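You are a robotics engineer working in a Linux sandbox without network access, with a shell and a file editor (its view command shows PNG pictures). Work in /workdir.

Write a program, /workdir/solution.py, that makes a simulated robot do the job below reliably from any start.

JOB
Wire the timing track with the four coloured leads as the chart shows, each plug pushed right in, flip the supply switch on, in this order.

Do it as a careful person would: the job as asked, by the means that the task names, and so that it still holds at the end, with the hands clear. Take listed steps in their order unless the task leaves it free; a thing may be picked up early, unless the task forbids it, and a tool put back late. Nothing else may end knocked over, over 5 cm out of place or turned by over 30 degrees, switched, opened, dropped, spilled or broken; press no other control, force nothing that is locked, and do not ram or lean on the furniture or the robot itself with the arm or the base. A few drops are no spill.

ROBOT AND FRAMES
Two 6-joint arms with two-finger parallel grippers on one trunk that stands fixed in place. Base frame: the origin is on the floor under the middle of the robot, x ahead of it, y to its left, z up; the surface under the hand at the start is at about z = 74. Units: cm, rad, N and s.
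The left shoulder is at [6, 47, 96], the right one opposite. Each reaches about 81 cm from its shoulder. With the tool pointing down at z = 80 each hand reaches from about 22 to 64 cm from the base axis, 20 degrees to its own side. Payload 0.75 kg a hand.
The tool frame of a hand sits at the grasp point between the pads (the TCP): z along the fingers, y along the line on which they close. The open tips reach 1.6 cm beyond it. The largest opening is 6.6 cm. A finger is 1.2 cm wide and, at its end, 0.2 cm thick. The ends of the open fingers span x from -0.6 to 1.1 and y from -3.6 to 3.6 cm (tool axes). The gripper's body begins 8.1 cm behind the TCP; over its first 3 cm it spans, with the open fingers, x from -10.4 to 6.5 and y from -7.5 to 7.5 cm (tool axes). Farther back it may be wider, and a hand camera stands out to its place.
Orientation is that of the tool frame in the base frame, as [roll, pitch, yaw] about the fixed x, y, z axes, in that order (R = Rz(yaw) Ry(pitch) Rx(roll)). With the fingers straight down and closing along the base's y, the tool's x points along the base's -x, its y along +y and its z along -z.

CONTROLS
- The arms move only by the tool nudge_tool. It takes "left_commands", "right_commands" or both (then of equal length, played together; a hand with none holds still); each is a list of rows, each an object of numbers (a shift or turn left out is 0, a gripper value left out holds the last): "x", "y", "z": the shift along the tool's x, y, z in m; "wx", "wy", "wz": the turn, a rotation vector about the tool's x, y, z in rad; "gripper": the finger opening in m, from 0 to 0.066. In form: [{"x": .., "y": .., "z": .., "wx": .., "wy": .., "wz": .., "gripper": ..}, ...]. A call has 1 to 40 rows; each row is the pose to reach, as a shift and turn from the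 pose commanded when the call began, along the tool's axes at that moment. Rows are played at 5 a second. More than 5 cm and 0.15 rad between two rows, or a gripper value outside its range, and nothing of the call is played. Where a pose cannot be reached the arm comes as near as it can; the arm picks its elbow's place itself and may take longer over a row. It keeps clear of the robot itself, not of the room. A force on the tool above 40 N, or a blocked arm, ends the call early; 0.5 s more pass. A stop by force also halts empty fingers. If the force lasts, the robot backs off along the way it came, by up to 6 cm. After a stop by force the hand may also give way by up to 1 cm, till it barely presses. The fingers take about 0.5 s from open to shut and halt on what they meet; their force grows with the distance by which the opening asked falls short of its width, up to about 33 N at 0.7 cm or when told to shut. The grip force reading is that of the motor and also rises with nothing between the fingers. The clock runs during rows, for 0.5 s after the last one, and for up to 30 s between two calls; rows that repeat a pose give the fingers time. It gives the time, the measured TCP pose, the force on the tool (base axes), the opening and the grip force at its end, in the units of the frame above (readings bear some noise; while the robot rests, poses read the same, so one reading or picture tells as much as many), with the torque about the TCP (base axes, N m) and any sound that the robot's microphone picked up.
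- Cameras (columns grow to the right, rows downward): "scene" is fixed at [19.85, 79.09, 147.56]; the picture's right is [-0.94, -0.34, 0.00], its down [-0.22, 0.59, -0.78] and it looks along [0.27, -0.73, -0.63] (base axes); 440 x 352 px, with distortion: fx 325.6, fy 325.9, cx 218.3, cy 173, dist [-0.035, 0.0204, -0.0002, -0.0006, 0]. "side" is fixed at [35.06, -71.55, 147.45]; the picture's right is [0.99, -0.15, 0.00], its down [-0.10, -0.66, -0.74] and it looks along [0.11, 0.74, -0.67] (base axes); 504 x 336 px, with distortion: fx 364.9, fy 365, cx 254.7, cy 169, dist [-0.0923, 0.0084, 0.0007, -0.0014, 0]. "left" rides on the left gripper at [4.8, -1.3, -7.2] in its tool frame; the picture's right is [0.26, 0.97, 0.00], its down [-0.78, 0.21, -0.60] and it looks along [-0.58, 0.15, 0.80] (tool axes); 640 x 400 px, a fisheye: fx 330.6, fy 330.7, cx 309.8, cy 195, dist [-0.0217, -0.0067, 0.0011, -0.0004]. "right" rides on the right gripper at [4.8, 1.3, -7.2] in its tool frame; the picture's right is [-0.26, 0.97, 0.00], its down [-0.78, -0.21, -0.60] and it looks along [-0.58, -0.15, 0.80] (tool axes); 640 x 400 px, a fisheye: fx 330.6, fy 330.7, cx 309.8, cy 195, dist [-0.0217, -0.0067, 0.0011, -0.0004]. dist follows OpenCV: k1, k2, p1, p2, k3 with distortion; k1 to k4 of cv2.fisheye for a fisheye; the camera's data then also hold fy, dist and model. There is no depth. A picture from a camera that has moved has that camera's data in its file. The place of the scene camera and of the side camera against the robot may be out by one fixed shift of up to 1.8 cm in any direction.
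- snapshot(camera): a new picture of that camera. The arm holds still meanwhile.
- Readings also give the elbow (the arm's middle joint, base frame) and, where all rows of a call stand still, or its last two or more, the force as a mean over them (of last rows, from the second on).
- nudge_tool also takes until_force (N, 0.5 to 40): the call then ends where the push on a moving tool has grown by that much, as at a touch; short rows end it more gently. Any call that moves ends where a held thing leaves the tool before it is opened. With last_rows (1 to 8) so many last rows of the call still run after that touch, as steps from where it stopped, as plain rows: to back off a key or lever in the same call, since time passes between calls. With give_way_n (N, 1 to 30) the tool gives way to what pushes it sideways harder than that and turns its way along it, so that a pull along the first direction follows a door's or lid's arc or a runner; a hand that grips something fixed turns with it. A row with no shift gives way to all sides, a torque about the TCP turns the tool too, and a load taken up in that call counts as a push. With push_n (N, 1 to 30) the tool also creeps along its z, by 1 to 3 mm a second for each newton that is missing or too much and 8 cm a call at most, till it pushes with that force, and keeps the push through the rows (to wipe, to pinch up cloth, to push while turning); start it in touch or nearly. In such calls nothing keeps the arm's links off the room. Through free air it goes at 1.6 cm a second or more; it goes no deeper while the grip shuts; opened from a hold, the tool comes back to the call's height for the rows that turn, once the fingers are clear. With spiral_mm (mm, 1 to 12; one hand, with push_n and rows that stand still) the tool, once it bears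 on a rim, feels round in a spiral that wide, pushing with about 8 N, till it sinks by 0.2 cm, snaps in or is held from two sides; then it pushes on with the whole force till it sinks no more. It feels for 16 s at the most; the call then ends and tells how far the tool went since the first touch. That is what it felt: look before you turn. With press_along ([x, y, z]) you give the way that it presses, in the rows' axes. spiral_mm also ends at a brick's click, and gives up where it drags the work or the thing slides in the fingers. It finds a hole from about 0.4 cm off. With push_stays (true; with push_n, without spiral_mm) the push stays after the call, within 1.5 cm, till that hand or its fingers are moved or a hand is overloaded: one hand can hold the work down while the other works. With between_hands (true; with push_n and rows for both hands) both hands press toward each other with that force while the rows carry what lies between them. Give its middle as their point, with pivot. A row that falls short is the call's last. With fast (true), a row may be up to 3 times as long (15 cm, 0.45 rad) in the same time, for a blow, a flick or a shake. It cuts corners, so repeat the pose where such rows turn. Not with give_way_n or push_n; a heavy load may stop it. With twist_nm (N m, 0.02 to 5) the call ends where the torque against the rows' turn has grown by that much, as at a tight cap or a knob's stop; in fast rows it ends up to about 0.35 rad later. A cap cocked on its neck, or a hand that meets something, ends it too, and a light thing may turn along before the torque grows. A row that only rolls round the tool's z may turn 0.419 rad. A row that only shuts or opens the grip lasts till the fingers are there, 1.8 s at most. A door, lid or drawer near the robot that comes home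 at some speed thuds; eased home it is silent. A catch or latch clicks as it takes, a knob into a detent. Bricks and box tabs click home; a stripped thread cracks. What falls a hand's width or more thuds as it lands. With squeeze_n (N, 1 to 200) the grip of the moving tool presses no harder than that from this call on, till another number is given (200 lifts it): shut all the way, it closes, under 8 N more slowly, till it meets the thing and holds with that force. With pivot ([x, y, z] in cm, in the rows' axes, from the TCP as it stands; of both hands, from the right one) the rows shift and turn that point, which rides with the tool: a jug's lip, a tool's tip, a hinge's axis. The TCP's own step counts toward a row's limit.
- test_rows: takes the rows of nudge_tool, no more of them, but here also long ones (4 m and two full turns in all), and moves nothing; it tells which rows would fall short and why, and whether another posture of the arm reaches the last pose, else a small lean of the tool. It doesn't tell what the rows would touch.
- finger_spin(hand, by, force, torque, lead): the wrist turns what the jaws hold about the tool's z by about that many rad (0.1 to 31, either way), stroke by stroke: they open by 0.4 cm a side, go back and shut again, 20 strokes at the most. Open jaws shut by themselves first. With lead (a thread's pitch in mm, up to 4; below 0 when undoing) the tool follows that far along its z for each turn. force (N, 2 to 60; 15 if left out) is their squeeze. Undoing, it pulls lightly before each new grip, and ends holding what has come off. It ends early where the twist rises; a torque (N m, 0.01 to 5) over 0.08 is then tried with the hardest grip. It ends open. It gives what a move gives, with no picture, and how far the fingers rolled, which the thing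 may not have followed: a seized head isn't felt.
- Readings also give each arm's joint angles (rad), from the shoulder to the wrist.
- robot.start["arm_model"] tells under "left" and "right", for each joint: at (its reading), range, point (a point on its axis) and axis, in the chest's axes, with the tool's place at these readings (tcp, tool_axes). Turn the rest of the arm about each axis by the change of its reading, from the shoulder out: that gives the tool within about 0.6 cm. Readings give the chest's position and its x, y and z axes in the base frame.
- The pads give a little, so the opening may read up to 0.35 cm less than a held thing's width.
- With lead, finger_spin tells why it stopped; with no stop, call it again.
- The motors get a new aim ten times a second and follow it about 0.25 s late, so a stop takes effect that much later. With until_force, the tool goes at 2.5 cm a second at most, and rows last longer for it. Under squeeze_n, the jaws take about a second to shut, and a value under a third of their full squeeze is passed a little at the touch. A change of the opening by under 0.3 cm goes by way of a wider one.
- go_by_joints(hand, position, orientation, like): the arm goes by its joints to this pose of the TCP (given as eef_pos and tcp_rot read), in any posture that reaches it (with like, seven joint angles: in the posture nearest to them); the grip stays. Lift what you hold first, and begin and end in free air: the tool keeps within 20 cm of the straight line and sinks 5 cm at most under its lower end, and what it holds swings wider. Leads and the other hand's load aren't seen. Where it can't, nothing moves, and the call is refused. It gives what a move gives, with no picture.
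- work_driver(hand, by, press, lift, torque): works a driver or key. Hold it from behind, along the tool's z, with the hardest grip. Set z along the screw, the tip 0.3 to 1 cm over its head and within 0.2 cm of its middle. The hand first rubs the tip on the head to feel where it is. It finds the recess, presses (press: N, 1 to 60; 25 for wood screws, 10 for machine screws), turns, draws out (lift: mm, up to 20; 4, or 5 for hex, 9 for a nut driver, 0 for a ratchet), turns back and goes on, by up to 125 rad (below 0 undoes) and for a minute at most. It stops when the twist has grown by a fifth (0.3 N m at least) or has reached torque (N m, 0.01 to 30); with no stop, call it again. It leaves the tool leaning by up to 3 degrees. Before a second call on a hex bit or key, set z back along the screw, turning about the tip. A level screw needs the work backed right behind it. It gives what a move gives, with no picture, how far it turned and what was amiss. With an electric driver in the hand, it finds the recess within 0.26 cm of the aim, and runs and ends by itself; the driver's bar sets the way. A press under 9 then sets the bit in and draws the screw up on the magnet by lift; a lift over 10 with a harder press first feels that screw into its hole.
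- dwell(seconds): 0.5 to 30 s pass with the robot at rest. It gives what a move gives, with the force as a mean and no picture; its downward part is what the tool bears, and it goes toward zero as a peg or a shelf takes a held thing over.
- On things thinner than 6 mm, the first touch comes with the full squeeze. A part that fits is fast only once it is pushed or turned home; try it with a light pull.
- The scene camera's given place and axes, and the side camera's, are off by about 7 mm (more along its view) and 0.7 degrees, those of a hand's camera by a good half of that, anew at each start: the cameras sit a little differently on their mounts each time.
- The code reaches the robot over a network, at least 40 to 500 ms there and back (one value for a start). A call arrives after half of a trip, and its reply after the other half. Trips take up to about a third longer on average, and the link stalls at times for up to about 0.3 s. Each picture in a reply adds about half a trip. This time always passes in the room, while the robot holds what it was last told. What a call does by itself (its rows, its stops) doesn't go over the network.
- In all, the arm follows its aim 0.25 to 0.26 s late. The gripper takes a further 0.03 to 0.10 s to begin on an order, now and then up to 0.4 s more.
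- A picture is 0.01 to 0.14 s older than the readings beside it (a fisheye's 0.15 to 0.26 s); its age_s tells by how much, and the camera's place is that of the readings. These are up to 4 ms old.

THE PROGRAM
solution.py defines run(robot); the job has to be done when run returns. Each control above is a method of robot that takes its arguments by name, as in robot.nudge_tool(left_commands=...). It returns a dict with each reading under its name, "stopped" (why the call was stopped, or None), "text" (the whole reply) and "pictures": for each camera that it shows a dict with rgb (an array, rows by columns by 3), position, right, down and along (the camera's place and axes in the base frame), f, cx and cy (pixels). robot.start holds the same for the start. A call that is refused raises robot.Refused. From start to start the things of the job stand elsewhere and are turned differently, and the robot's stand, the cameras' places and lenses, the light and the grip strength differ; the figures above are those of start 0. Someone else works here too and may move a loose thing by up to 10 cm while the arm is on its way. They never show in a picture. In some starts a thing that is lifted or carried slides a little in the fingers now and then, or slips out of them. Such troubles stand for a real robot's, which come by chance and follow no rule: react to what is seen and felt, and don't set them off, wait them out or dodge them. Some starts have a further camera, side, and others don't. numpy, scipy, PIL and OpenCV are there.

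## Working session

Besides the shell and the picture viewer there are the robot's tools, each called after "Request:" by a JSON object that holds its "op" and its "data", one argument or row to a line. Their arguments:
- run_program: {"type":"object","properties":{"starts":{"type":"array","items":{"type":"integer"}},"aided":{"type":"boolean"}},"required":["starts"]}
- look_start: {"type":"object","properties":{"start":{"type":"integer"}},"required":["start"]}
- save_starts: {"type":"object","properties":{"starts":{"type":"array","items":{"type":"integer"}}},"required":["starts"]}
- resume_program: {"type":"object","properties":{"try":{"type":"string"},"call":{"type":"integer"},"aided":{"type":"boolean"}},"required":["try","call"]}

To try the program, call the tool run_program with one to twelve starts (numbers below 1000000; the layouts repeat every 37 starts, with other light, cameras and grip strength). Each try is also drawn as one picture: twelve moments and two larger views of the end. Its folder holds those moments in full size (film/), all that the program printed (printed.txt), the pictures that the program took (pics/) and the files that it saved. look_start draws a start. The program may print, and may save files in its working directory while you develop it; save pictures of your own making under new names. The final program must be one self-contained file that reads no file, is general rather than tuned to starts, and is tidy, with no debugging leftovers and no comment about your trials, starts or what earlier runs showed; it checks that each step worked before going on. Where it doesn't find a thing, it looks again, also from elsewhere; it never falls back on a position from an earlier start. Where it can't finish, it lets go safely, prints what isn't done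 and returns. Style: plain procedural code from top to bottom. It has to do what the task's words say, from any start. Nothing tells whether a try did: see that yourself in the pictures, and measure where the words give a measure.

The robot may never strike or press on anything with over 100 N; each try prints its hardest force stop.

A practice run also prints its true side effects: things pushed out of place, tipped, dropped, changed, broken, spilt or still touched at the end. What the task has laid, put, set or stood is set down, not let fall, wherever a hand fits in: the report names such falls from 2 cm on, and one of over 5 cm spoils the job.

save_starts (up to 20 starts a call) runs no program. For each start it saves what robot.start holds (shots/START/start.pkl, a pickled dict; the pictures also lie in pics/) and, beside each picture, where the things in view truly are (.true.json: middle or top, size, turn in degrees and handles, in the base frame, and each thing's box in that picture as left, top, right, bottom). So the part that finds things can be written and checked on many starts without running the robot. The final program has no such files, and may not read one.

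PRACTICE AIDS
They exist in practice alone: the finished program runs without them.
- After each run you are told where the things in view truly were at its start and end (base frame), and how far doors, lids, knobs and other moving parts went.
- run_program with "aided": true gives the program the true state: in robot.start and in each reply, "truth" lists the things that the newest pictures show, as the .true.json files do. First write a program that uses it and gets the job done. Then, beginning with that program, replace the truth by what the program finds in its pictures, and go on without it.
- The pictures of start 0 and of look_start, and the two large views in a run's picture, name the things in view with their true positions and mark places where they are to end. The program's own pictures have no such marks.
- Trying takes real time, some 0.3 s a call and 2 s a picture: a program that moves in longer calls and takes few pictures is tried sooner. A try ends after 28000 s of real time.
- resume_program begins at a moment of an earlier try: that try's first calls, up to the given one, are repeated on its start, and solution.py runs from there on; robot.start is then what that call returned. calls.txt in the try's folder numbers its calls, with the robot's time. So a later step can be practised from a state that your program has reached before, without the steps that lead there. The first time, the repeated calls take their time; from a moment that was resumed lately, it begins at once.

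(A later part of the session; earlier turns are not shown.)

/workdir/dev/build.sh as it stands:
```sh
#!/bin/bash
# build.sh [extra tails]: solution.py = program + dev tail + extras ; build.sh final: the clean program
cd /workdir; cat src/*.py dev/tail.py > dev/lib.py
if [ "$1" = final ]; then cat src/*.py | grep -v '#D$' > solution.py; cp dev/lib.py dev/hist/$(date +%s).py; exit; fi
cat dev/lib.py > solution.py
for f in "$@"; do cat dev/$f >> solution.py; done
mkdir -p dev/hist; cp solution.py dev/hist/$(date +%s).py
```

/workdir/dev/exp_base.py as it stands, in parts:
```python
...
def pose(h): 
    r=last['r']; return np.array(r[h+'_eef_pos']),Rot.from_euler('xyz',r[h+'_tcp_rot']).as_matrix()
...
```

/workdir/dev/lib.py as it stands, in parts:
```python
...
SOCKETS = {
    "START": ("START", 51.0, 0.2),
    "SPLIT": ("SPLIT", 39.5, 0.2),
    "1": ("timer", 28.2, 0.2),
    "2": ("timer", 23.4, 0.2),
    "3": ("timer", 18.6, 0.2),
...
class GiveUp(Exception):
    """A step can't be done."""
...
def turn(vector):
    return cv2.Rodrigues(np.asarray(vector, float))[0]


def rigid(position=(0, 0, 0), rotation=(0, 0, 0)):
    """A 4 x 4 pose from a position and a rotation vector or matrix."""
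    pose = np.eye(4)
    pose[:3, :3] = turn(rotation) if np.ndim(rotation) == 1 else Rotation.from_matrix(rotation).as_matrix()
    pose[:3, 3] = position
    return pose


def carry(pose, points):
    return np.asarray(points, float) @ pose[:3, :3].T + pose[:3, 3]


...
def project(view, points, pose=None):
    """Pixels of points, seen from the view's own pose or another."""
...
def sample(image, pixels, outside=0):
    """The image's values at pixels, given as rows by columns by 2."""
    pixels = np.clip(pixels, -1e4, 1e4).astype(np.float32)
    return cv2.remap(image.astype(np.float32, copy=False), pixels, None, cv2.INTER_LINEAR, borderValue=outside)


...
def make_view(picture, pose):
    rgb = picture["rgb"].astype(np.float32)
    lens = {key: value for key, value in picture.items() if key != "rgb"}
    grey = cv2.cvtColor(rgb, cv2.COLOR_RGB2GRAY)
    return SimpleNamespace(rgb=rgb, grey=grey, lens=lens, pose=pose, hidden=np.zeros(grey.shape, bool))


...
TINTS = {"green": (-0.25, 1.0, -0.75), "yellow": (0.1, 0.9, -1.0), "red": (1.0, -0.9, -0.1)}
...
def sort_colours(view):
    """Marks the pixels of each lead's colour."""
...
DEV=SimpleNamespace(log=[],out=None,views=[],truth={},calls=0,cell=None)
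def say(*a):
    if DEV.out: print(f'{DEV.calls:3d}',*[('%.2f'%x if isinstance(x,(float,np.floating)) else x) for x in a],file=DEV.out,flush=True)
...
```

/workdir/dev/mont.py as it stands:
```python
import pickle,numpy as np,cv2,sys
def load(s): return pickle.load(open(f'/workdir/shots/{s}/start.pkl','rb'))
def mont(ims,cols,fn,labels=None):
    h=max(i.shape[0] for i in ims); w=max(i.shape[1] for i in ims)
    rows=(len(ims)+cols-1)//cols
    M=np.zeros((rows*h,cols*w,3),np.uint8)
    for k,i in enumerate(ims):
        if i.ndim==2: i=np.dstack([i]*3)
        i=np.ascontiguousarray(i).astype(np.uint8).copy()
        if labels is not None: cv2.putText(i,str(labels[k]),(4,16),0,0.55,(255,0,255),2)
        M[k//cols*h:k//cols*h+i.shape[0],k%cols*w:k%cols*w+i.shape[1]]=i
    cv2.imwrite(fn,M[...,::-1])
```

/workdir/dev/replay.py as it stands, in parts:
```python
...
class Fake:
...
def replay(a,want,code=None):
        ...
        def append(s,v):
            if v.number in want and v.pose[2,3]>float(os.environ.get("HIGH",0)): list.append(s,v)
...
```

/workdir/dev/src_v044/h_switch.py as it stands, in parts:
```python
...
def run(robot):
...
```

```bash
cd /workdir; cat dev/tail.py | head -80; cat dev/replay.py; cat dev/again.py; cat dev/dry.py
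```

```text
# ======== dev tail
import pickle, time, traceback, os, sys
np.set_printoptions(precision=2,suppress=True,linewidth=220)
DEV=SimpleNamespace(log=[],out=None,views=[],truth={},calls=0,cell=None)
def say(*a):
    if DEV.out: print(f'{DEV.calls:3d}',*[('%.2f'%x if isinstance(x,(float,np.floating)) else x) for x in a],file=DEV.out,flush=True)
def trace_move(cell,hand,reply,n,options):
    DEV.cell=cell
    T=true_tool(cell,hand); e=step_between(forward(hand,getattr(hand,'target',hand.joints))[0],hand.read)
    extra=[l for l in reply['text'].split('\n') if l and ('out of reach' in l or not l.startswith(('left','right','t:','chest','stop')))]
    say('  mv',hand.name[0],n,'tip',carry(T,FINGER_TIP),'yaw %.0f'%np.degrees(facing(T)),'err',e[:3],'F',hand.force.round(0),'w',float(hand.width),options or '',(reply['stopped'] or '')[:110],extra or '')
def trace_view(view,hand):
    view.number=DEV.calls; view.marks=[]; view.fits=[]; view.who=hand.name
    if os.environ.get('KEEP'): DEV.views.append(view)
def pose_text(p): return f"{p[:3,3]} ypr {Rotation.from_matrix(p[:3,:3]).as_euler('ZYX',degrees=True).round(1)}"
_locate,_fit_plug=locate,fit_plug
def locate(cell,hand,view,*a,**k):
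    T=true_tool(cell,hand); m=_locate(cell,hand,view,*a,**k); d=step_between(T,true_tool(cell,hand)); view.marks=m
    say('  loc',len(m),[x.socket for x in m if x.socket],d[:3],np.degrees(d[3:]).round(1)); return m
def fit_plug(view,colour,*a,**k):
    r=_fit_plug(view,colour,*a,**k)
    if hasattr(view,'fits'): view.fits.append((colour,inv(view.pose)@r[0],r[1]))
    return r
class Recorder:
    def __init__(s,robot): s.r=robot; s.start=robot.start; s.Refused=robot.Refused; DEV.log.append(('start',{},robot.start))
    def __getattr__(s,name):
        def call(**kw):
            DEV.calls+=1
            try: r=getattr(s.r,name)(**kw)
            except s.Refused as e: DEV.log.append((name,kw,str(e))); say('REFUSED',e); raise
            DEV.log.append((name,kw,r)); return r
        return call
def run(robot,inner=globals().get('run')):
    DEV.out=open('trace.txt','w'); t=time.time()
    try: (globals().get('main') or inner)(Recorder(robot))
    except Exception: say(traceback.format_exc()); print(traceback.format_exc()[-600:])
    finally:
        if not os.environ.get('KEEP'): pickle.dump(DEV.log,open('log.pkl','wb'))
        say('END real %.0f cpu %.0f'%(time.time()-t,time.process_time()),'sim',[l[2]['t'] for l in DEV.log if isinstance(l[2],dict) and 't' in l[2]][-1])
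        if DEV.cell: say('state',DEV.cell.state[:4],*[np.degrees(DEV.cell.state[h.offsets]).round(1) for h in DEV.cell.hands],*[h.mount[:3,3] for h in DEV.cell.hands])
"""replay.py RUN calls [crop x,y,w,h,k] [raw]: replays a run with the code it ran with, draws those pictures"""
import sys,glob,os,pickle,importlib.util
sys.path.insert(0,'/workdir/dev')
from mont import *
def rundir(a): return sorted(glob.glob('/workdir/runs/*'))[-1] if a=='-' else glob.glob('/workdir/runs/'+a)[0]
class Done(BaseException): pass
class Fake:
    class Refused(Exception): pass
    def __init__(s,L,last): s.L=L; s.start=L[0][2]; s.i=0; s.last=min(last,len(L)-1)
    def __getattr__(s,n):
        def call(**kw):
            s.i+=1
            if s.i>s.last: raise Done()
            if s.L[s.i][0]!=n: print('diverged at',s.i); raise Done()
            if isinstance(s.L[s.i][2],str): raise s.Refused(s.L[s.i][2])
            return s.L[s.i][2]
        return call
def replay(a,want,code=None):
    d=rundir(a); os.environ['KEEP']='1'
    code=code or os.environ.get("CODE") or d+"/solution.py"
    sp=importlib.util.spec_from_file_location('m',code); m=importlib.util.module_from_spec(sp); sp.loader.exec_module(m)
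    class Keep(list):
        def append(s,v):
            if v.number in want and v.pose[2,3]>float(os.environ.get("HIGH",0)): list.append(s,v)
    m.DEV.views=Keep(); os.chdir('/tmp')
    try: m.run(Fake(pickle.load(open(d+'/log.pkl','rb')),max(want)))
    except Done: pass
    return m
def draw(m,v,crop,raw=False):
    x,y,w,h,k=crop
    im=cv2.resize(np.clip(v.rgb*float(os.environ.get('GAIN',1)),0,255).astype(np.uint8),None,fx=k,fy=k,interpolation=cv2.INTER_CUBIC)
    P=lambda p:tuple(np.round((p+.5)*k-.5).astype(int))
    if not raw:
        for mk in v.marks: cv2.circle(im,P(m.project(v,mk.place)),1,(255,0,255),-1)
        for c,p,q in v.fits:
            p=v.pose@p
            for px in m.project(v,m.carry(p,np.r_[m.plug_outline(v,c,p)[0],[[m.PINS[c][0],0,0]]])): cv2.circle(im,P(px),int(k>1),(0,255,255) if q>.5 else (255,128,0),-1)
    return im[::-1,::-1][int(y*k):int((y+h)*k),int(x*k):int((x+w)*k)]
if __name__=='__main__':
    want=set()
    for t in sys.argv[2].split(','): t=t.split('-'); want|=set(range(int(t[0]),int(t[-1])+1))
    m=replay(sys.argv[1],want); crop=eval(sys.argv[3]) if len(sys.argv)>3 else (0,0,640,400,1)
    S=[draw(m,v,crop,len(sys.argv)>4) for v in m.DEV.views]
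    mont(S,max(1,min(len(S),1950//S[0].shape[1])),'/workdir/view/a.png',[v.number for v in m.DEV.views])
"""again.py RUN: replays a whole run with the present solution.py; tells where it diverges"""
import sys
sys.path.insert(0,'/workdir/dev')
from replay import *
m=replay(sys.argv[1],{9999},'/workdir/solution.py'); print('replayed')
"""dry run against an ideal arm with old pictures: catches typos"""
import sys,pickle,os,importlib.util,numpy as np
sp=importlib.util.spec_from_file_location('m','/workdir/solution.py'); m=importlib.util.module_from_spec(sp); sp.loader.exec_module(m)
from types import SimpleNamespace
st=pickle.load(open('/workdir/shots/0/start.pkl','rb'))
class R:
    class Refused(Exception): pass
    start=st
    def __init__(s): s.c=m.set_up(SimpleNamespace(start=st)); s.r=dict(st,stopped=None,text='')
    def put(s,h,T):
        h.aim=T; q=m.solve_joints(h,T,h.joints); h.joints=q
        s.r=dict(s.r); s.r[h.name+'_eef_pos']=T[:3,3].tolist(); s.r[h.name+'_tcp_rot']=m.Rotation.from_matrix(T[:3,:3]).as_euler('xyz'); s.r[h.name+'_joint angles']=np.insert(q,2,0)
    def nudge_tool(s,**k):
        for h in s.c.hands:
            A=h.aim
            for x in k.get(h.name+'_commands',[]): s.put(h,A@m.rigid([100*x[c] for c in 'xyz'],[x['w'+c] for c in 'xyz']))
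        return s.r
    def go_by_joints(s,hand,position,orientation,like): s.put(s.c.hands[hand=='right'],m.rigid(position,m.Rotation.from_euler('xyz',orientation).as_matrix())); return s.r
    def snapshot(s,camera): return st
os.chdir('/tmp'); os.environ['KEEP']='1'; m.run(R())
```

```bash
cd /workdir; python3 -c "
import cv2,numpy as np
d='runs/044_start769/pics/'
I=[cv2.imread(d+n+'.png')[::-1,::-1] for n in ('000_left','000_right','006_left','012_right','019_right','017_right')]
s=cv2.resize(cv2.imread(d+'000_scene.png'),(500,400)); t=cv2.resize(cv2.imread(d+'000_side.png'),(600,400))
p=lambda a:np.pad(a,((0,0),(0,640-a.shape[1]),(0,0)))
I+=[p(s),p(t)]
cv2.imwrite('view/a.png',np.vstack([np.hstack(I[i:i+2]) for i in range(0,8,2)]))"
```

```text
(no output)
```

View /workdir/view/a.png

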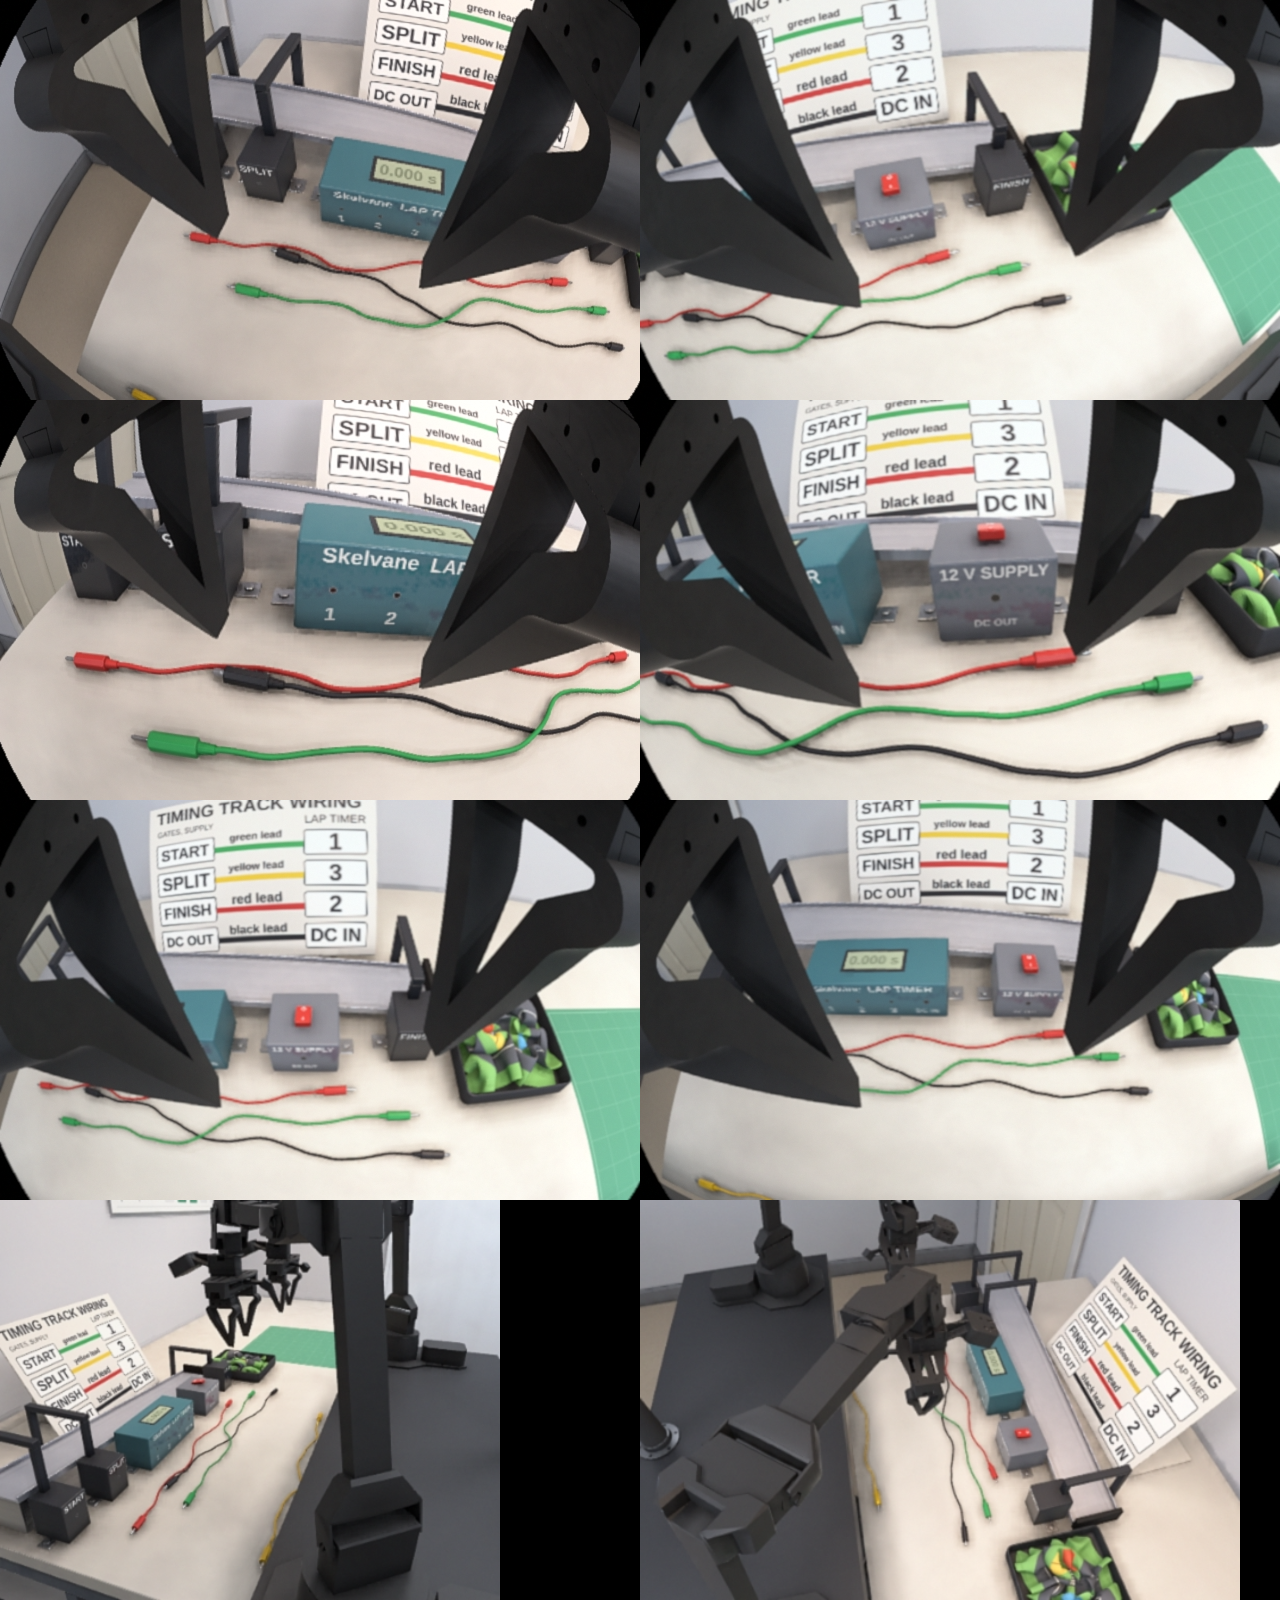

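```bash
cd /workdir; cp -r src dev/src_v044b; cat > dev/t34.py <<'E'
"""collects the first overview views of the runs"""
import sys
sys.path.insert(0,'/workdir/dev')
from replay import *
import subprocess
if len(sys.argv)>1:
    m=replay(sys.argv[1],set(range(14,30)))
    V=[dict(rgb=v.rgb.astype(np.uint8),lens=v.lens,pose=v.pose,hidden=v.hidden,who=v.who,number=v.number) for v in m.DEV.views if v.pose[2,3]>28]
    pickle.dump(V,open('/tmp/ov/'+sys.argv[1]+'.pkl','wb')); print(sys.argv[1],[(v['who'][0],v['number']) for v in V])
else:
    os.makedirs('/tmp/ov',exist_ok=True)
    for d in sorted(glob.glob('/workdir/runs/0[34][0-9]_*')):
        n=os.path.basename(d)
        if n[:3] in ('039','040','042','044'): subprocess.run([sys.executable,__file__,n])
E
time python3 dev/t34.py | tail -5; ls /tmp/ov | wc -l
```

```text
044_start767 [('r', 14), ('r', 16), ('l', 20), ('l', 22), ('l', 24)]
044_start769 [('r', 14), ('r', 16), ('r', 18), ('l', 20), ('l', 22), ('l', 24)]
044_start770 [('r', 18), ('r', 20), ('r', 22), ('l', 24), ('l', 26), ('l', 28)]
044_start772 [('r', 14), ('r', 16), ('l', 20), ('l', 24), ('l', 26)]
044_start773 [('r', 16), ('r', 18), ('r', 20), ('l', 22), ('l', 24), ('l', 26)]
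48
real	3m6.237s
user	3m5.231s
sys	0m10.366s
```

```bash
cd /workdir; cat > dev/t35.py <<'E'
import sys,glob,pickle
sys.path.insert(0,'/workdir/dev')
from lib import *
from mont import *
def load(f):
    out=[]
    for d in pickle.load(open(f,'rb')):
        v=make_view(dict(d['lens'],rgb=d['rgb']),d['pose']); v.hidden=d['hidden']; v.who=d['who']; v.number=d['number']; out.append(v)
    return out
def rect(v,x0,lean,k=8,img=None):
    up,y=np.mgrid[40:0:-1/k,40:-20:-1/k]
    P=np.dstack([x0+up*np.sin(lean),y,up*np.cos(lean)]); px=project(v,P)
    return sample(v.rgb if img is None else img,px),sample(v.hidden,px,1)<.01
if __name__=='__main__':
  for f in sorted(glob.glob('/tmp/ov/*'))[::8]:
    V=load(f); best=[]
    for x0 in np.arange(14,32,.5):
      for lean in np.radians(np.arange(10,60,2.5)):
        R=[rect(v,x0,lean,3,cv2.GaussianBlur(v.grey,(0,0),1.5)-cv2.GaussianBlur(v.grey,(0,0),6)) for v in V]; s=0
        for i,(a,ma) in enumerate(R):
          for b,mb in R[:i]:
            m=(ma&mb)[30:100,55:135]; s+=(a*b)[30:100,55:135][m].sum()
        best.append((s,x0,np.degrees(lean)))
    print(f,max(best))
  _,x0,l=max(best)
  mont([rect(v,x0,np.radians(l))[0].astype(np.uint8) for v in V],3,'/workdir/view/a.png',[v.number for v in V])
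E
time python3 dev/t35.py
```

```text
/tmp/ov/039_start264.pkl (np.float32(9.494997e+06), np.float64(14.0), np.float64(57.5))
/tmp/ov/039_start285.pkl (np.float32(1.4504981e+07), np.float64(14.0), np.float64(57.5))
/tmp/ov/040_start307.pkl (np.float32(1.5447546e+07), np.float64(17.5), np.float64(57.5))
/tmp/ov/042_start296.pkl (np.float32(6.539635e+06), np.float64(16.0), np.float64(57.5))
/tmp/ov/042_start312.pkl (np.float32(1.3531818e+07), np.float64(14.0), np.float64(57.5))
/tmp/ov/044_start762.pkl (np.float32(1.9926472e+07), np.float64(14.0), np.float64(57.5))
real	1m13.667s
user	1m13.757s
sys	0m0.096s
```

View /workdir/view/a.png

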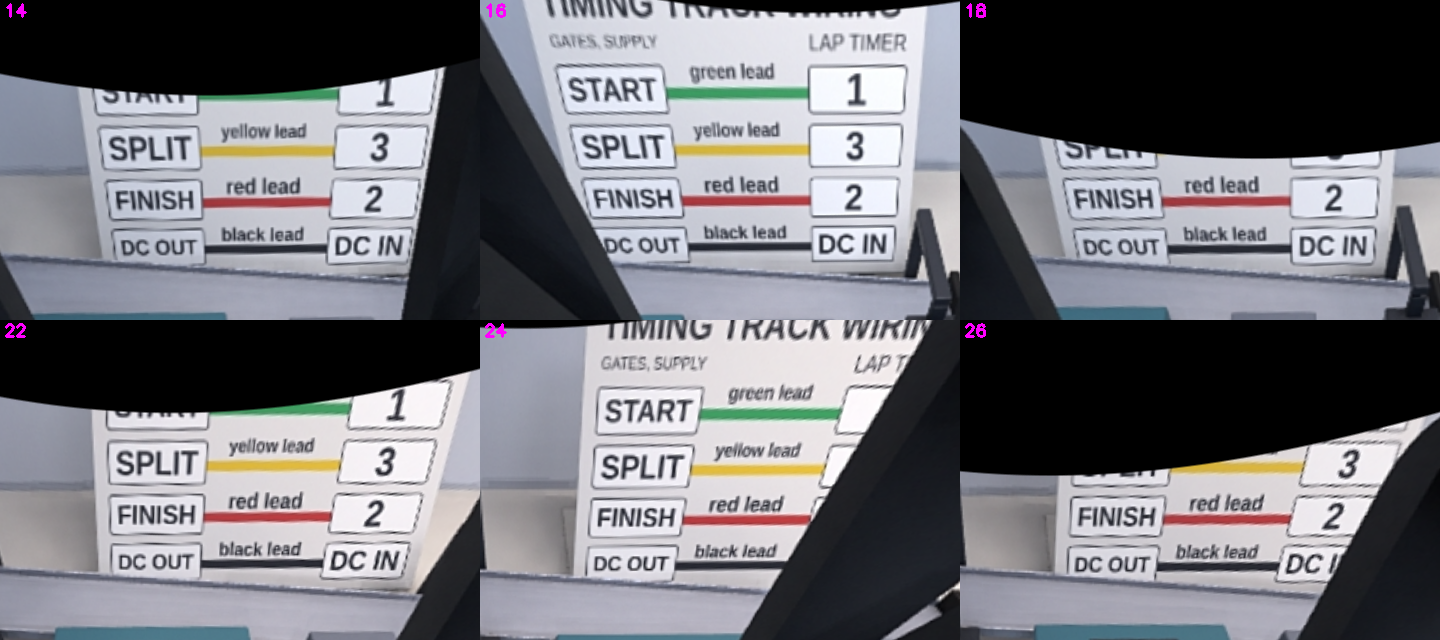

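```bash
cd /workdir; cat > dev/t36.py <<'E'
from t35 import *
V=load('/tmp/ov/044_start762.pkl'); x0,l=14,np.radians(57.5)
obs={'START':[(612,89),(648,411)],'SPLIT':[(149,149),(622,147),(158,464),(641,468)],'FINISH':[(154,200),(632,198),(1113,198),(156,515),(635,518),(1115,518)],'DC OUT':[(158,246),(1120,246),(155,562),(630,564),(1111,564)],
'1':[(856,90),(397,406)],'3':[(380,147),(855,146),(385,462),(1348,464)],'2':[(374,199),(854,197),(374,514),(1334,198),(1333,518)],'DC IN':[(368,246),(853,244),(1332,246),(363,560)]}
for n,o in obs.items():
    A=np.zeros((3,3));b=np.zeros(3)
    for c,r in o:
        v=V[c//480+3*(r//320)]; up=40-r%320/8; y=40-c%480/8
        d=np.array([x0+up*np.sin(l),y,up*np.cos(l)])-v.pose[:3,3]; d/=norm(d); M=np.eye(3)-np.outer(d,d); A+=M; b+=M@v.pose[:3,3]
    print(n,np.linalg.solve(A,b))
E
cd dev; python3 t36.py
```

```text
START [31.96 20.71 18.09]
SPLIT [28.9  20.65 13.37]
FINISH [26.41 20.69  8.5 ]
DC OUT [23.59 20.67  3.86]
1 [32.73 -6.62 17.9 ]
3 [30.01 -6.74 13.02]
2 [27.12 -6.78  8.14]
DC IN [24.44 -6.77  3.27]
```

```bash
cd /workdir; cat > dev/t36.py <<'E'
from t35 import *
S=[];N=[]
for f in sorted(glob.glob('/tmp/ov/*')):
    V=[v for v in load(f) if v.who=='right']
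    v=min(V,key=lambda v:norm(v.pose[:2,3]-[-21,-5]))
    S.append(rect(v,22,np.radians(30),4)[0].astype(np.uint8)); N.append(int(f.split('start')[1][:-4])%37)
o=np.argsort(N)
mont([S[i] for i in o],8,'/workdir/view/a.png',[N[i] for i in o])
E
cd dev; python3 t36.py
```

```text
(no output)
```

View /workdir/view/a.png

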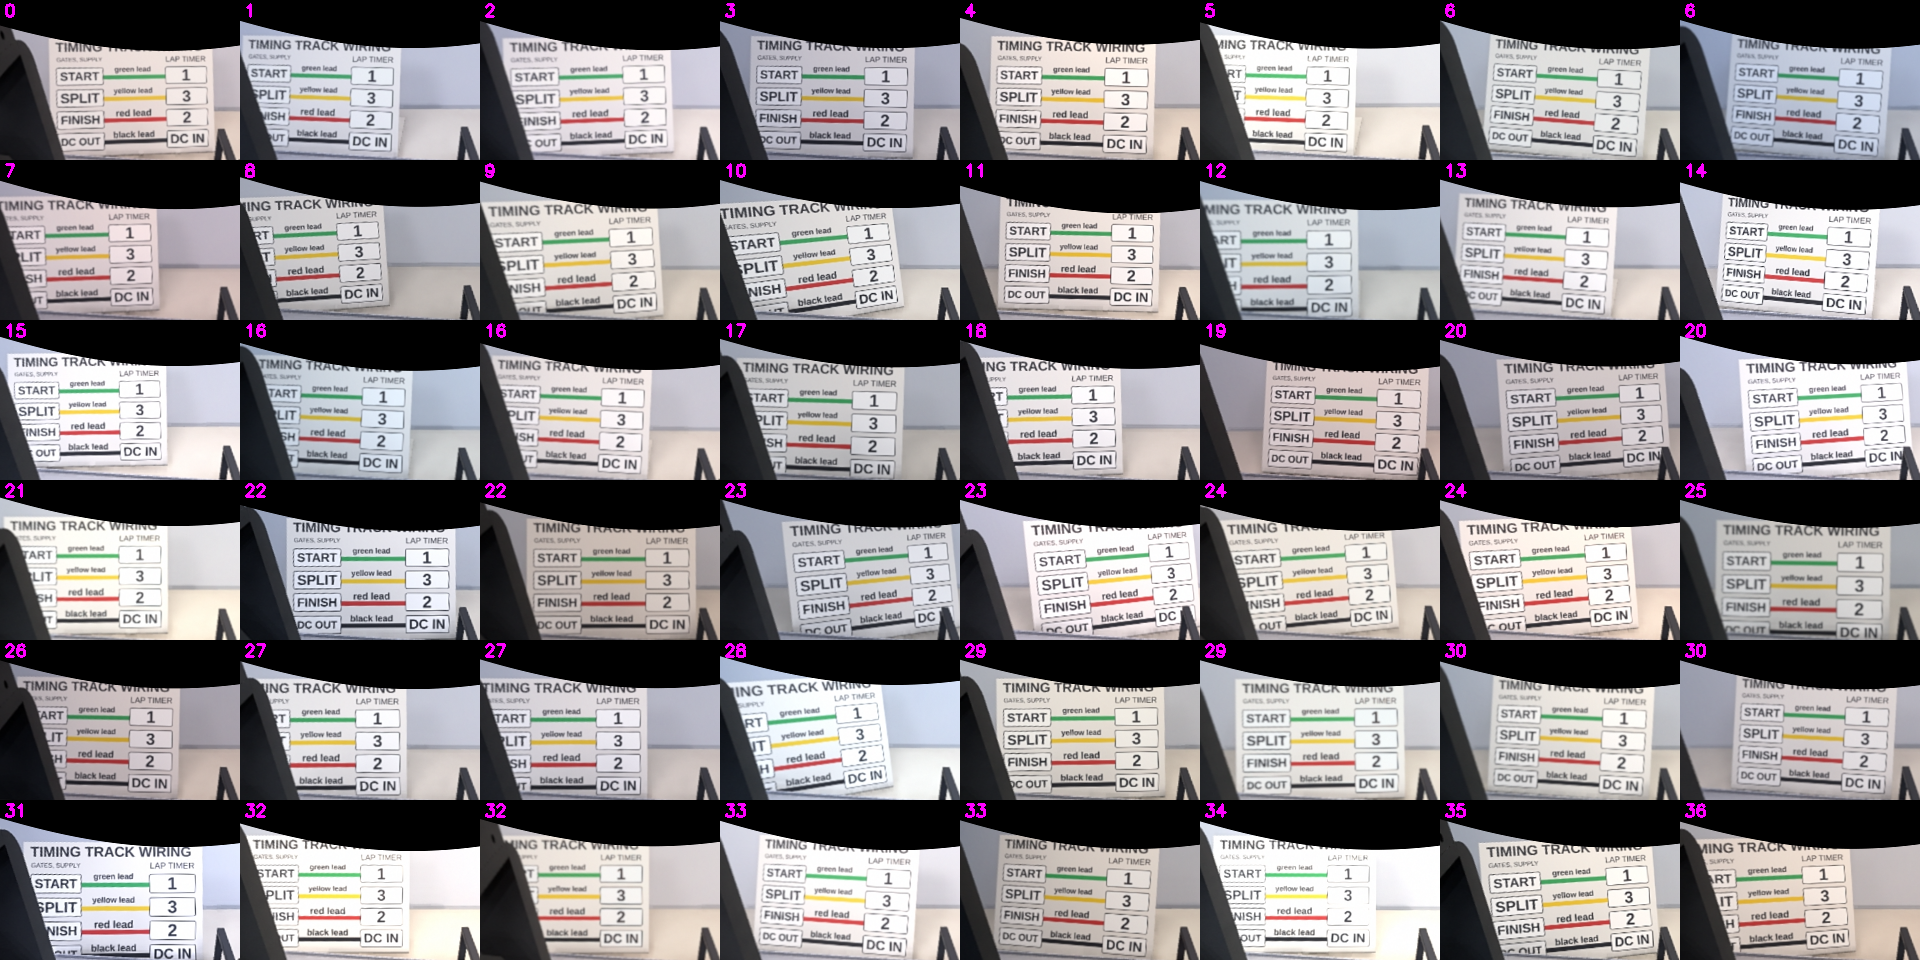

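```bash
cd /workdir/src; grep -n 'CHART\|colour_for' *.py ../dev/tail.py | cut -c1-170; sed -n '/^def survey/,/^def on_plan/p' e_look.py | grep -n '#D$'; sed -n '/^def run/,$p' h_switch.py; cat ../dev/ed.py
```

```text
a_model.py:23:CHART = {"green": ("1", "START"), "black": ("DC IN", "DC OUT"), "red": ("2", "FINISH"), "yellow": ("3", "SPLIT")}
a_model.py:197:def colour_for(socket):
a_model.py:198:    return next(colour for colour, sockets in CHART.items() if socket in sockets)
d_plugs.py:99:    mask[np.any([view.hidden] + [view.colours[name] for name in CHART if name != colour], axis=0)] = 0.5
d_plugs.py:146:    others = np.any([view.colours[name] for name in (TINTS if close else CHART) if name != colour], axis=0)
e_look.py:87:    return [socket for socket in CHART[colour] if socket not in cell.seated]
e_look.py:94:    cell.plan, nearest, plugs = {colour: np.zeros(x.shape, np.float32) for colour in CHART}, 0 * x + 56, []
e_look.py:104:            for colour in CHART:
e_look.py:110:    cell.loose = {colour: [] for colour in CHART}
f_work.py:300:    colour = colour_for(socket)
f_work.py:313:    take_hold(cell, hand, colour_for(socket), rigid(socket_place(socket) - [gap, 0, 0]), Grip(tilt), PLUG_WIDTHS)
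f_work.py:333:            cell.seated[socket] = colour_for(socket)
g_plan.py:23:    for socket in CHART[colour]:
g_plan.py:160:    colours = sorted(CHART, key=lambda colour: -np.mean([plug.pose[0, 3] for plug in cell.loose[colour]] or [0]))
g_plan.py:161:    return ([CHART[colour][end] for end in (1, 0) for colour in colours[:2]]
g_plan.py:162:            + [CHART[colour][end] for colour in colours[2:] for end in (1, 0)])
g_plan.py:168:    for colour, sockets in CHART.items():
h_switch.py:46:                   for colour in CHART for socket in empty_sockets(cell, colour)]
27:            say('plug', plug.colour, pose_text(plug.pose), plug.clarity, 'crowd', plug_crowding(cell, plug))  #D
def run(robot):
    cell = set_up(robot)
    try:
        get_bearings(cell)
        wire(cell)
        switch_on(cell)
    except GiveUp as reason:
        missing = [f"plug the {colour} lead into {socket}"
                   for colour in CHART for socket in empty_sockets(cell, colour)]
        print(f"Stopped, as {reason}. Not done: {', '.join(missing + ['switch the supply on'])}.")
    for hand in lower_first(cell):
        with suppress(GiveUp):
            park(cell, hand)
import re
def sub(f,a,b,n=1):
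    s=open(f).read(); assert s.count(a)>=1,(f,a); assert n!=1 or s.count(a)==1,(f,a,s.count(a)); open(f,'w').write(s.replace(a,b))
def fn(f,name,new):
    s=open(f).read(); m=re.search(r'^def '+name+r'\(.*?(?=^\S|\Z)',s[s.index('def '+name+'('):].replace('\ndef','\n\x01ef'),re.S|re.M)
    i=s.index('def '+name+'('); m=re.search(r'\n\n\n|\Z',s[i:]); j=i+m.start()
    open(f,'w').write(s[:i]+new.strip('\n')+s[j:] if new else s[:i]+s[j+3:])
```

```bash
cd /workdir/src; cat > e_read.py <<'E'
# ---------------------------------------------------------------- reading the chart

# About where the chart stands behind the track, leaning back: x runs to the right on it, and y up.
CHART_PLANE = rigid([22, 0, 0], turn([0, 0.52, 0]) @ [[0, 0, -1], [-1, 0, 0], [0, 1, 0]])
CHART_STEP = 0.1  # cm between the points at which it's read
LABEL_WIDTH = 11.2


@lru_cache(maxsize=None)
def draw_label(text, tall):
    """A label of the chart, with capitals this high."""
    fine, size = 4 / CHART_STEP, np.array([9.8, 3.4])
    paper = np.full(np.round(size[::-1] * fine).astype(int), 255, np.uint8)
    lines = [np.round((stroke * [tall, -tall] + size / 2) * fine).astype(np.int32)
             for strokes in lay_out(text) for stroke in strokes]
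    cv2.polylines(paper, lines, False, 0, round(0.18 * tall * fine))
    return cv2.GaussianBlur(paper.astype(np.float32), (0, 0), 0.16 * fine)[::4, ::4].copy()


def read_label(view, label):
    """The socket that the chart names on a label with this pose, or None."""
    y, x = np.mgrid[2.5:-2.5:-CHART_STEP, -6.2:6.2:CHART_STEP]
    patch = sample(view.grey, project(view, carry(label, np.dstack([x, y, 0 * x]))))
    scores = {name: max(cv2.matchTemplate(patch, draw_label(name, tall), cv2.TM_CCOEFF_NORMED).max()
                        for tall in np.geomspace(1.4, 3.2, 28)) for name in SOCKETS}
    second, best = sorted(scores, key=scores.get)[-2:]
    say('label', best, scores[best], second, scores[second])  #D
    return best if scores[best] > max(0.7, scores[second] + 0.05) else None


def read_line(view, colour):
    """The sockets that can be read at the ends of the chart's line of this colour."""
    y, x = np.mgrid[0:38:CHART_STEP, -45:20:CHART_STEP]
    places = np.dstack([x, y, 0 * x])
    pieces, count = ndimage.label(sample(view.colours[colour], project(view, carry(CHART_PLANE, places))) > 0.5)
    names = []
    for number, window in enumerate(ndimage.find_objects(pieces), 1):
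        x, y, _ = places[window][pieces[window] == number].T
        if np.ptp(x) > 6:
            slope, height = np.polyfit(x, y, 1)
            if np.std(y - slope * x) < 0.7:
                names += [read_label(view, CHART_PLANE @ rigid([end, height + slope * end, 0], [0, 0, slope]))
                          for end in (x.min() - LABEL_WIDTH / 2, x.max() + LABEL_WIDTH / 2)]
    return set(names) - {None}


def read_chart(cell):
    """For each lead its socket on the timer and its other one. The black lead gets the two that are left over."""
    for aside in (0, 4, -4, 8):
        chart = {colour: set() for colour in COLOURS}
        for view in overviews(cell, [CHART_VIEW], aside):
            for colour in TINTS:
                chart[colour] |= read_line(view, colour)
        chart["black"] = set(SOCKETS).difference(*chart.values())
        if all(sorted(map(on_timer, sockets)) == [False, True] for sockets in chart.values()):
            return {colour: sorted(sockets, key=on_timer, reverse=True) for colour, sockets in chart.items()}
    raise GiveUp("the chart can't be read")


E
cd ..; dev/build.sh; cat > dev/t37.py <<'E'
from t35 import *
import lib
rows=[]
for f in sorted(glob.glob('/tmp/ov/*')):
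    V=load(f); got={c:set() for c in TINTS}; n=int(f.split('start')[1][:-4])
    for v in V:
        sort_colours(v); main=min(norm(v.pose[:2,3]-[-21,-5]),norm(v.pose[:2,3]-[-21,37]))<4
        for c in TINTS:
            lib.say=lambda *a: rows.append((n,v.number,main,c)+a[1:])
            r=read_line(v,c)
            if main: got[c]|=r
    if got!={'green':{'1','START'},'yellow':{'3','SPLIT'},'red':{'2','FINISH'}}: print(n,n%37,got,len(V))
T={'green':{'1','START'},'yellow':{'3','SPLIT'},'red':{'2','FINISH'}}
for name in SOCKETS:
    R=[r for r in rows if r[4]==name and name in T[r[3]]]
    if R: print(name,len(R),np.percentile([r[5] for r in R],[0,5,25,50,100]),'margin',np.percentile([r[5]-r[7] for r in R],[0,5,50]))
print(sorted([(round(float(r[5]),2),)+r[:5] for r in rows if r[4] not in T[r[3]]])[-8:])
E
cd dev; time python3 t37.py
```

```text
264 5 {'green': {'START', '1'}, 'yellow': {'SPLIT'}, 'red': {'2'}} 5
278 19 {'green': {'START'}, 'yellow': {'SPLIT'}, 'red': {'FINISH'}} 5
279 20 {'green': {'START', '1'}, 'yellow': {'SPLIT'}, 'red': {'FINISH', '2'}} 5
281 22 {'green': {'START', '1'}, 'yellow': {'SPLIT'}, 'red': {'FINISH', '2'}} 6
283 24 {'green': {'START', '1'}, 'yellow': {'SPLIT'}, 'red': {'FINISH', '2'}} 5
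284 25 {'green': {'START'}, 'yellow': {'SPLIT'}, 'red': {'FINISH', '2'}} 5
285 26 {'green': {'START'}, 'yellow': {'SPLIT'}, 'red': {'FINISH'}} 5
287 28 {'green': {'START', '1'}, 'yellow': {'SPLIT'}, 'red': {'FINISH', '2'}} 5
291 32 {'green': {'START', '1'}, 'yellow': {'SPLIT'}, 'red': {'FINISH', '2'}} 6
293 34 {'green': {'START', '1'}, 'yellow': {'SPLIT'}, 'red': {'FINISH', '2'}} 6
298 2 {'green': {'START', '1'}, 'yellow': {'SPLIT'}, 'red': {'FINISH', '2'}} 6
299 3 {'green': {'START'}, 'yellow': {'SPLIT'}, 'red': {'FINISH'}} 6
303 7 {'green': {'START', '1'}, 'yellow': {'SPLIT'}, 'red': {'FINISH'}} 6
304 8 {'green': {'START'}, 'yellow': {'SPLIT'}, 'red': set()} 6
307 11 {'green': {'START'}, 'yellow': {'SPLIT'}, 'red': {'FINISH'}} 5
308 12 {'green': {'START', '1'}, 'yellow': {'SPLIT'}, 'red': {'FINISH'}} 5
325 29 {'green': {'START'}, 'yellow': {'SPLIT'}, 'red': {'FINISH'}} 6
327 31 {'green': {'START'}, 'yellow': {'SPLIT'}, 'red': {'FINISH'}} 5
329 33 {'green': {'START', '1'}, 'yellow': {'SPLIT'}, 'red': {'FINISH'}} 6
331 35 {'green': {'START'}, 'yellow': {'SPLIT'}, 'red': {'FINISH', '2'}} 5
332 36 {'green': {'START'}, 'yellow': {'SPLIT'}, 'red': {'FINISH'}} 5
296 0 {'green': {'START', '1'}, 'yellow': {'SPLIT'}, 'red': {'FINISH', '2'}} 5
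297 1 {'green': {'START', '1'}, 'yellow': {'SPLIT'}, 'red': {'FINISH', '2'}} 5
300 4 {'green': {'START'}, 'yellow': {'SPLIT'}, 'red': {'FINISH'}} 5
302 6 {'green': {'START'}, 'yellow': {'SPLIT'}, 'red': {'FINISH'}} 5
305 9 {'green': {'START'}, 'yellow': {'SPLIT'}, 'red': {'FINISH', '2'}} 5
306 10 {'green': {'START', '1'}, 'yellow': {'SPLIT'}, 'red': {'FINISH'}} 5
309 13 {'green': {'START'}, 'yellow': {'SPLIT'}, 'red': {'FINISH'}} 5
310 14 {'green': {'START'}, 'yellow': {'SPLIT'}, 'red': {'FINISH'}} 5
312 16 {'green': {'START', '1'}, 'yellow': {'SPLIT'}, 'red': {'FINISH'}} 6
313 17 {'green': {'START'}, 'yellow': {'SPLIT'}, 'red': {'FINISH'}} 5
323 27 {'green': {'START'}, 'yellow': {'SPLIT'}, 'red': {'FINISH'}} 6
326 30 {'green': {'START', '1'}, 'yellow': {'SPLIT'}, 'red': {'FINISH', '2'}} 6
746 6 {'green': {'START', '1'}, 'yellow': {'SPLIT'}, 'red': {'FINISH', '2'}} 5
756 16 {'green': {'START', '1'}, 'yellow': {'SPLIT'}, 'red': {'FINISH', '2'}} 6
758 18 {'green': {'START', '1'}, 'yellow': {'SPLIT'}, 'red': {'FINISH', '2'}} 6
760 20 {'green': {'START', '1'}, 'yellow': {'SPLIT'}, 'red': {'FINISH', '2'}} 5
762 22 {'green': {'START'}, 'yellow': {'SPLIT'}, 'red': {'FINISH'}} 6
763 23 {'green': {'START'}, 'yellow': {'SPLIT'}, 'red': {'FINISH', '2'}} 5
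764 24 {'green': {'START', '1'}, 'yellow': {'SPLIT'}, 'red': {'FINISH', '2'}} 5
767 27 {'green': {'START'}, 'yellow': {'SPLIT'}, 'red': {'FINISH'}} 5
769 29 {'green': {'START', '1'}, 'yellow': {'SPLIT'}, 'red': {'FINISH', '2'}} 6
770 30 {'green': {'START'}, 'yellow': {'SPLIT'}, 'red': {'FINISH'}} 6
772 32 {'green': {'START', '1'}, 'yellow': {'SPLIT'}, 'red': {'FINISH', '2'}} 5
773 33 {'green': {'START'}, 'yellow': {'SPLIT'}, 'red': {'FINISH', '2'}} 6
START 112 [0.25 0.43 0.84 0.86 0.94] margin [0.01 0.04 0.3 ]
SPLIT 195 [0.23 0.28 0.79 0.86 0.96] margin [0.   0.03 0.3 ]
1 89 [0.58 0.64 0.69 0.71 0.85] margin [0.01 0.01 0.05]
2 226 [0.15 0.22 0.66 0.7  0.86] margin [0.  0.  0.1]
3 116 [0.14 0.51 0.66 0.68 0.87] margin [0.   0.   0.03]
FINISH 231 [0.37 0.72 0.84 0.86 0.93] margin [0.   0.11 0.27]
[(0.77, 305, 16, np.False_, 'yellow', 'FINISH'), (0.77, 309, 18, np.False_, 'green', 'FINISH'), (0.77, 326, 14, np.False_, 'green', 'FINISH'), (0.77, 746, 14, np.False_, 'green', 'FINISH'), (0.77, 772, 16, np.False_, 'yellow', 'FINISH'), (0.78, 299, 14, np.False_, 'green', 'FINISH'), (0.78, 329, 14, np.False_, 'green', 'FINISH'), (0.8, 296, 26, np.False_, 'yellow', '1')]
real	2m14.180s
user	2m13.560s
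sys	0m1.315s
```

```bash
cd /workdir/src; python3 - <<'E'
import sys; sys.path.insert(0,'/workdir/dev'); from ed import *
sub('e_read.py','np.round((stroke * [tall, -tall] + size / 2) * fine)','np.round(((stroke - [0, 0.5]) * [tall, -tall] + size / 2) * fine)')
sub('e_read.py','pieces, count = ','pieces, _ = ')
sub('e_read.py','np.geomspace(1.4, 3.2, 28)','np.geomspace(1.5, 3.0, 20)')
E
cd ..; dev/build.sh; cd dev; time python3 t37.py | cut -c1-600 | tail -22
```

```text
264 5 {'green': {'START', '1'}, 'yellow': {'SPLIT', '3'}, 'red': {'2'}} 5
304 8 {'green': {'START', '1'}, 'yellow': {'SPLIT', '3'}, 'red': {'2'}} 6
START 120 [0.18 0.25 0.6  0.95 0.98] margin [0.   0.02 0.35]
SPLIT 201 [0.18 0.29 0.88 0.96 0.98] margin [0.   0.03 0.36]
1 103 [0.19 0.3  0.75 0.97 0.99] margin [0.   0.01 0.13]
2 240 [0.23 0.3  0.95 0.98 0.99] margin [0.   0.   0.13]
3 160 [0.16 0.28 0.95 0.97 0.99] margin [0.   0.01 0.11]
FINISH 239 [0.32 0.62 0.94 0.95 0.98] margin [0.02 0.11 0.33]
[(0.55, 325, 14, np.False_, 'green', '3'), (0.56, 306, 22, np.False_, 'yellow', '1'), (0.58, 285, 20, np.False_, 'green', '3'), (0.6, 282, 20, np.True_, 'green', '3'), (0.61, 308, 18, np.False_, 'green', '3'), (0.62, 284, 16, np.False_, 'yellow', '2'), (0.62, 323, 18, np.False_, 'green', '3'), (0.68, 312, 22, np.True_, 'green', '3')]
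real	1m57.138s
user	1m54.439s
sys	0m1.924s
```

```bash
cd /workdir; cat > dev/t36.py <<'E'
from t35 import *
S=[];N=[]
for n in ('039_start264','040_start304','042_start306','044_start763'):
  for v in load('/tmp/ov/'+n+'.pkl'):
    if v.pose[0,3]>-29:
      y,x=np.mgrid[38:0:-.14,-45:20:.14]
      S.append(sample(v.rgb,project(v,carry(CHART_PLANE,np.dstack([x,y,0*x])))).astype(np.uint8)); N.append(str(v.pose[:3,3].round(0)))
mont(S,4,'/workdir/view/a.png',N)
E
cd dev; python3 t36.py
```

```text
(no output)
```

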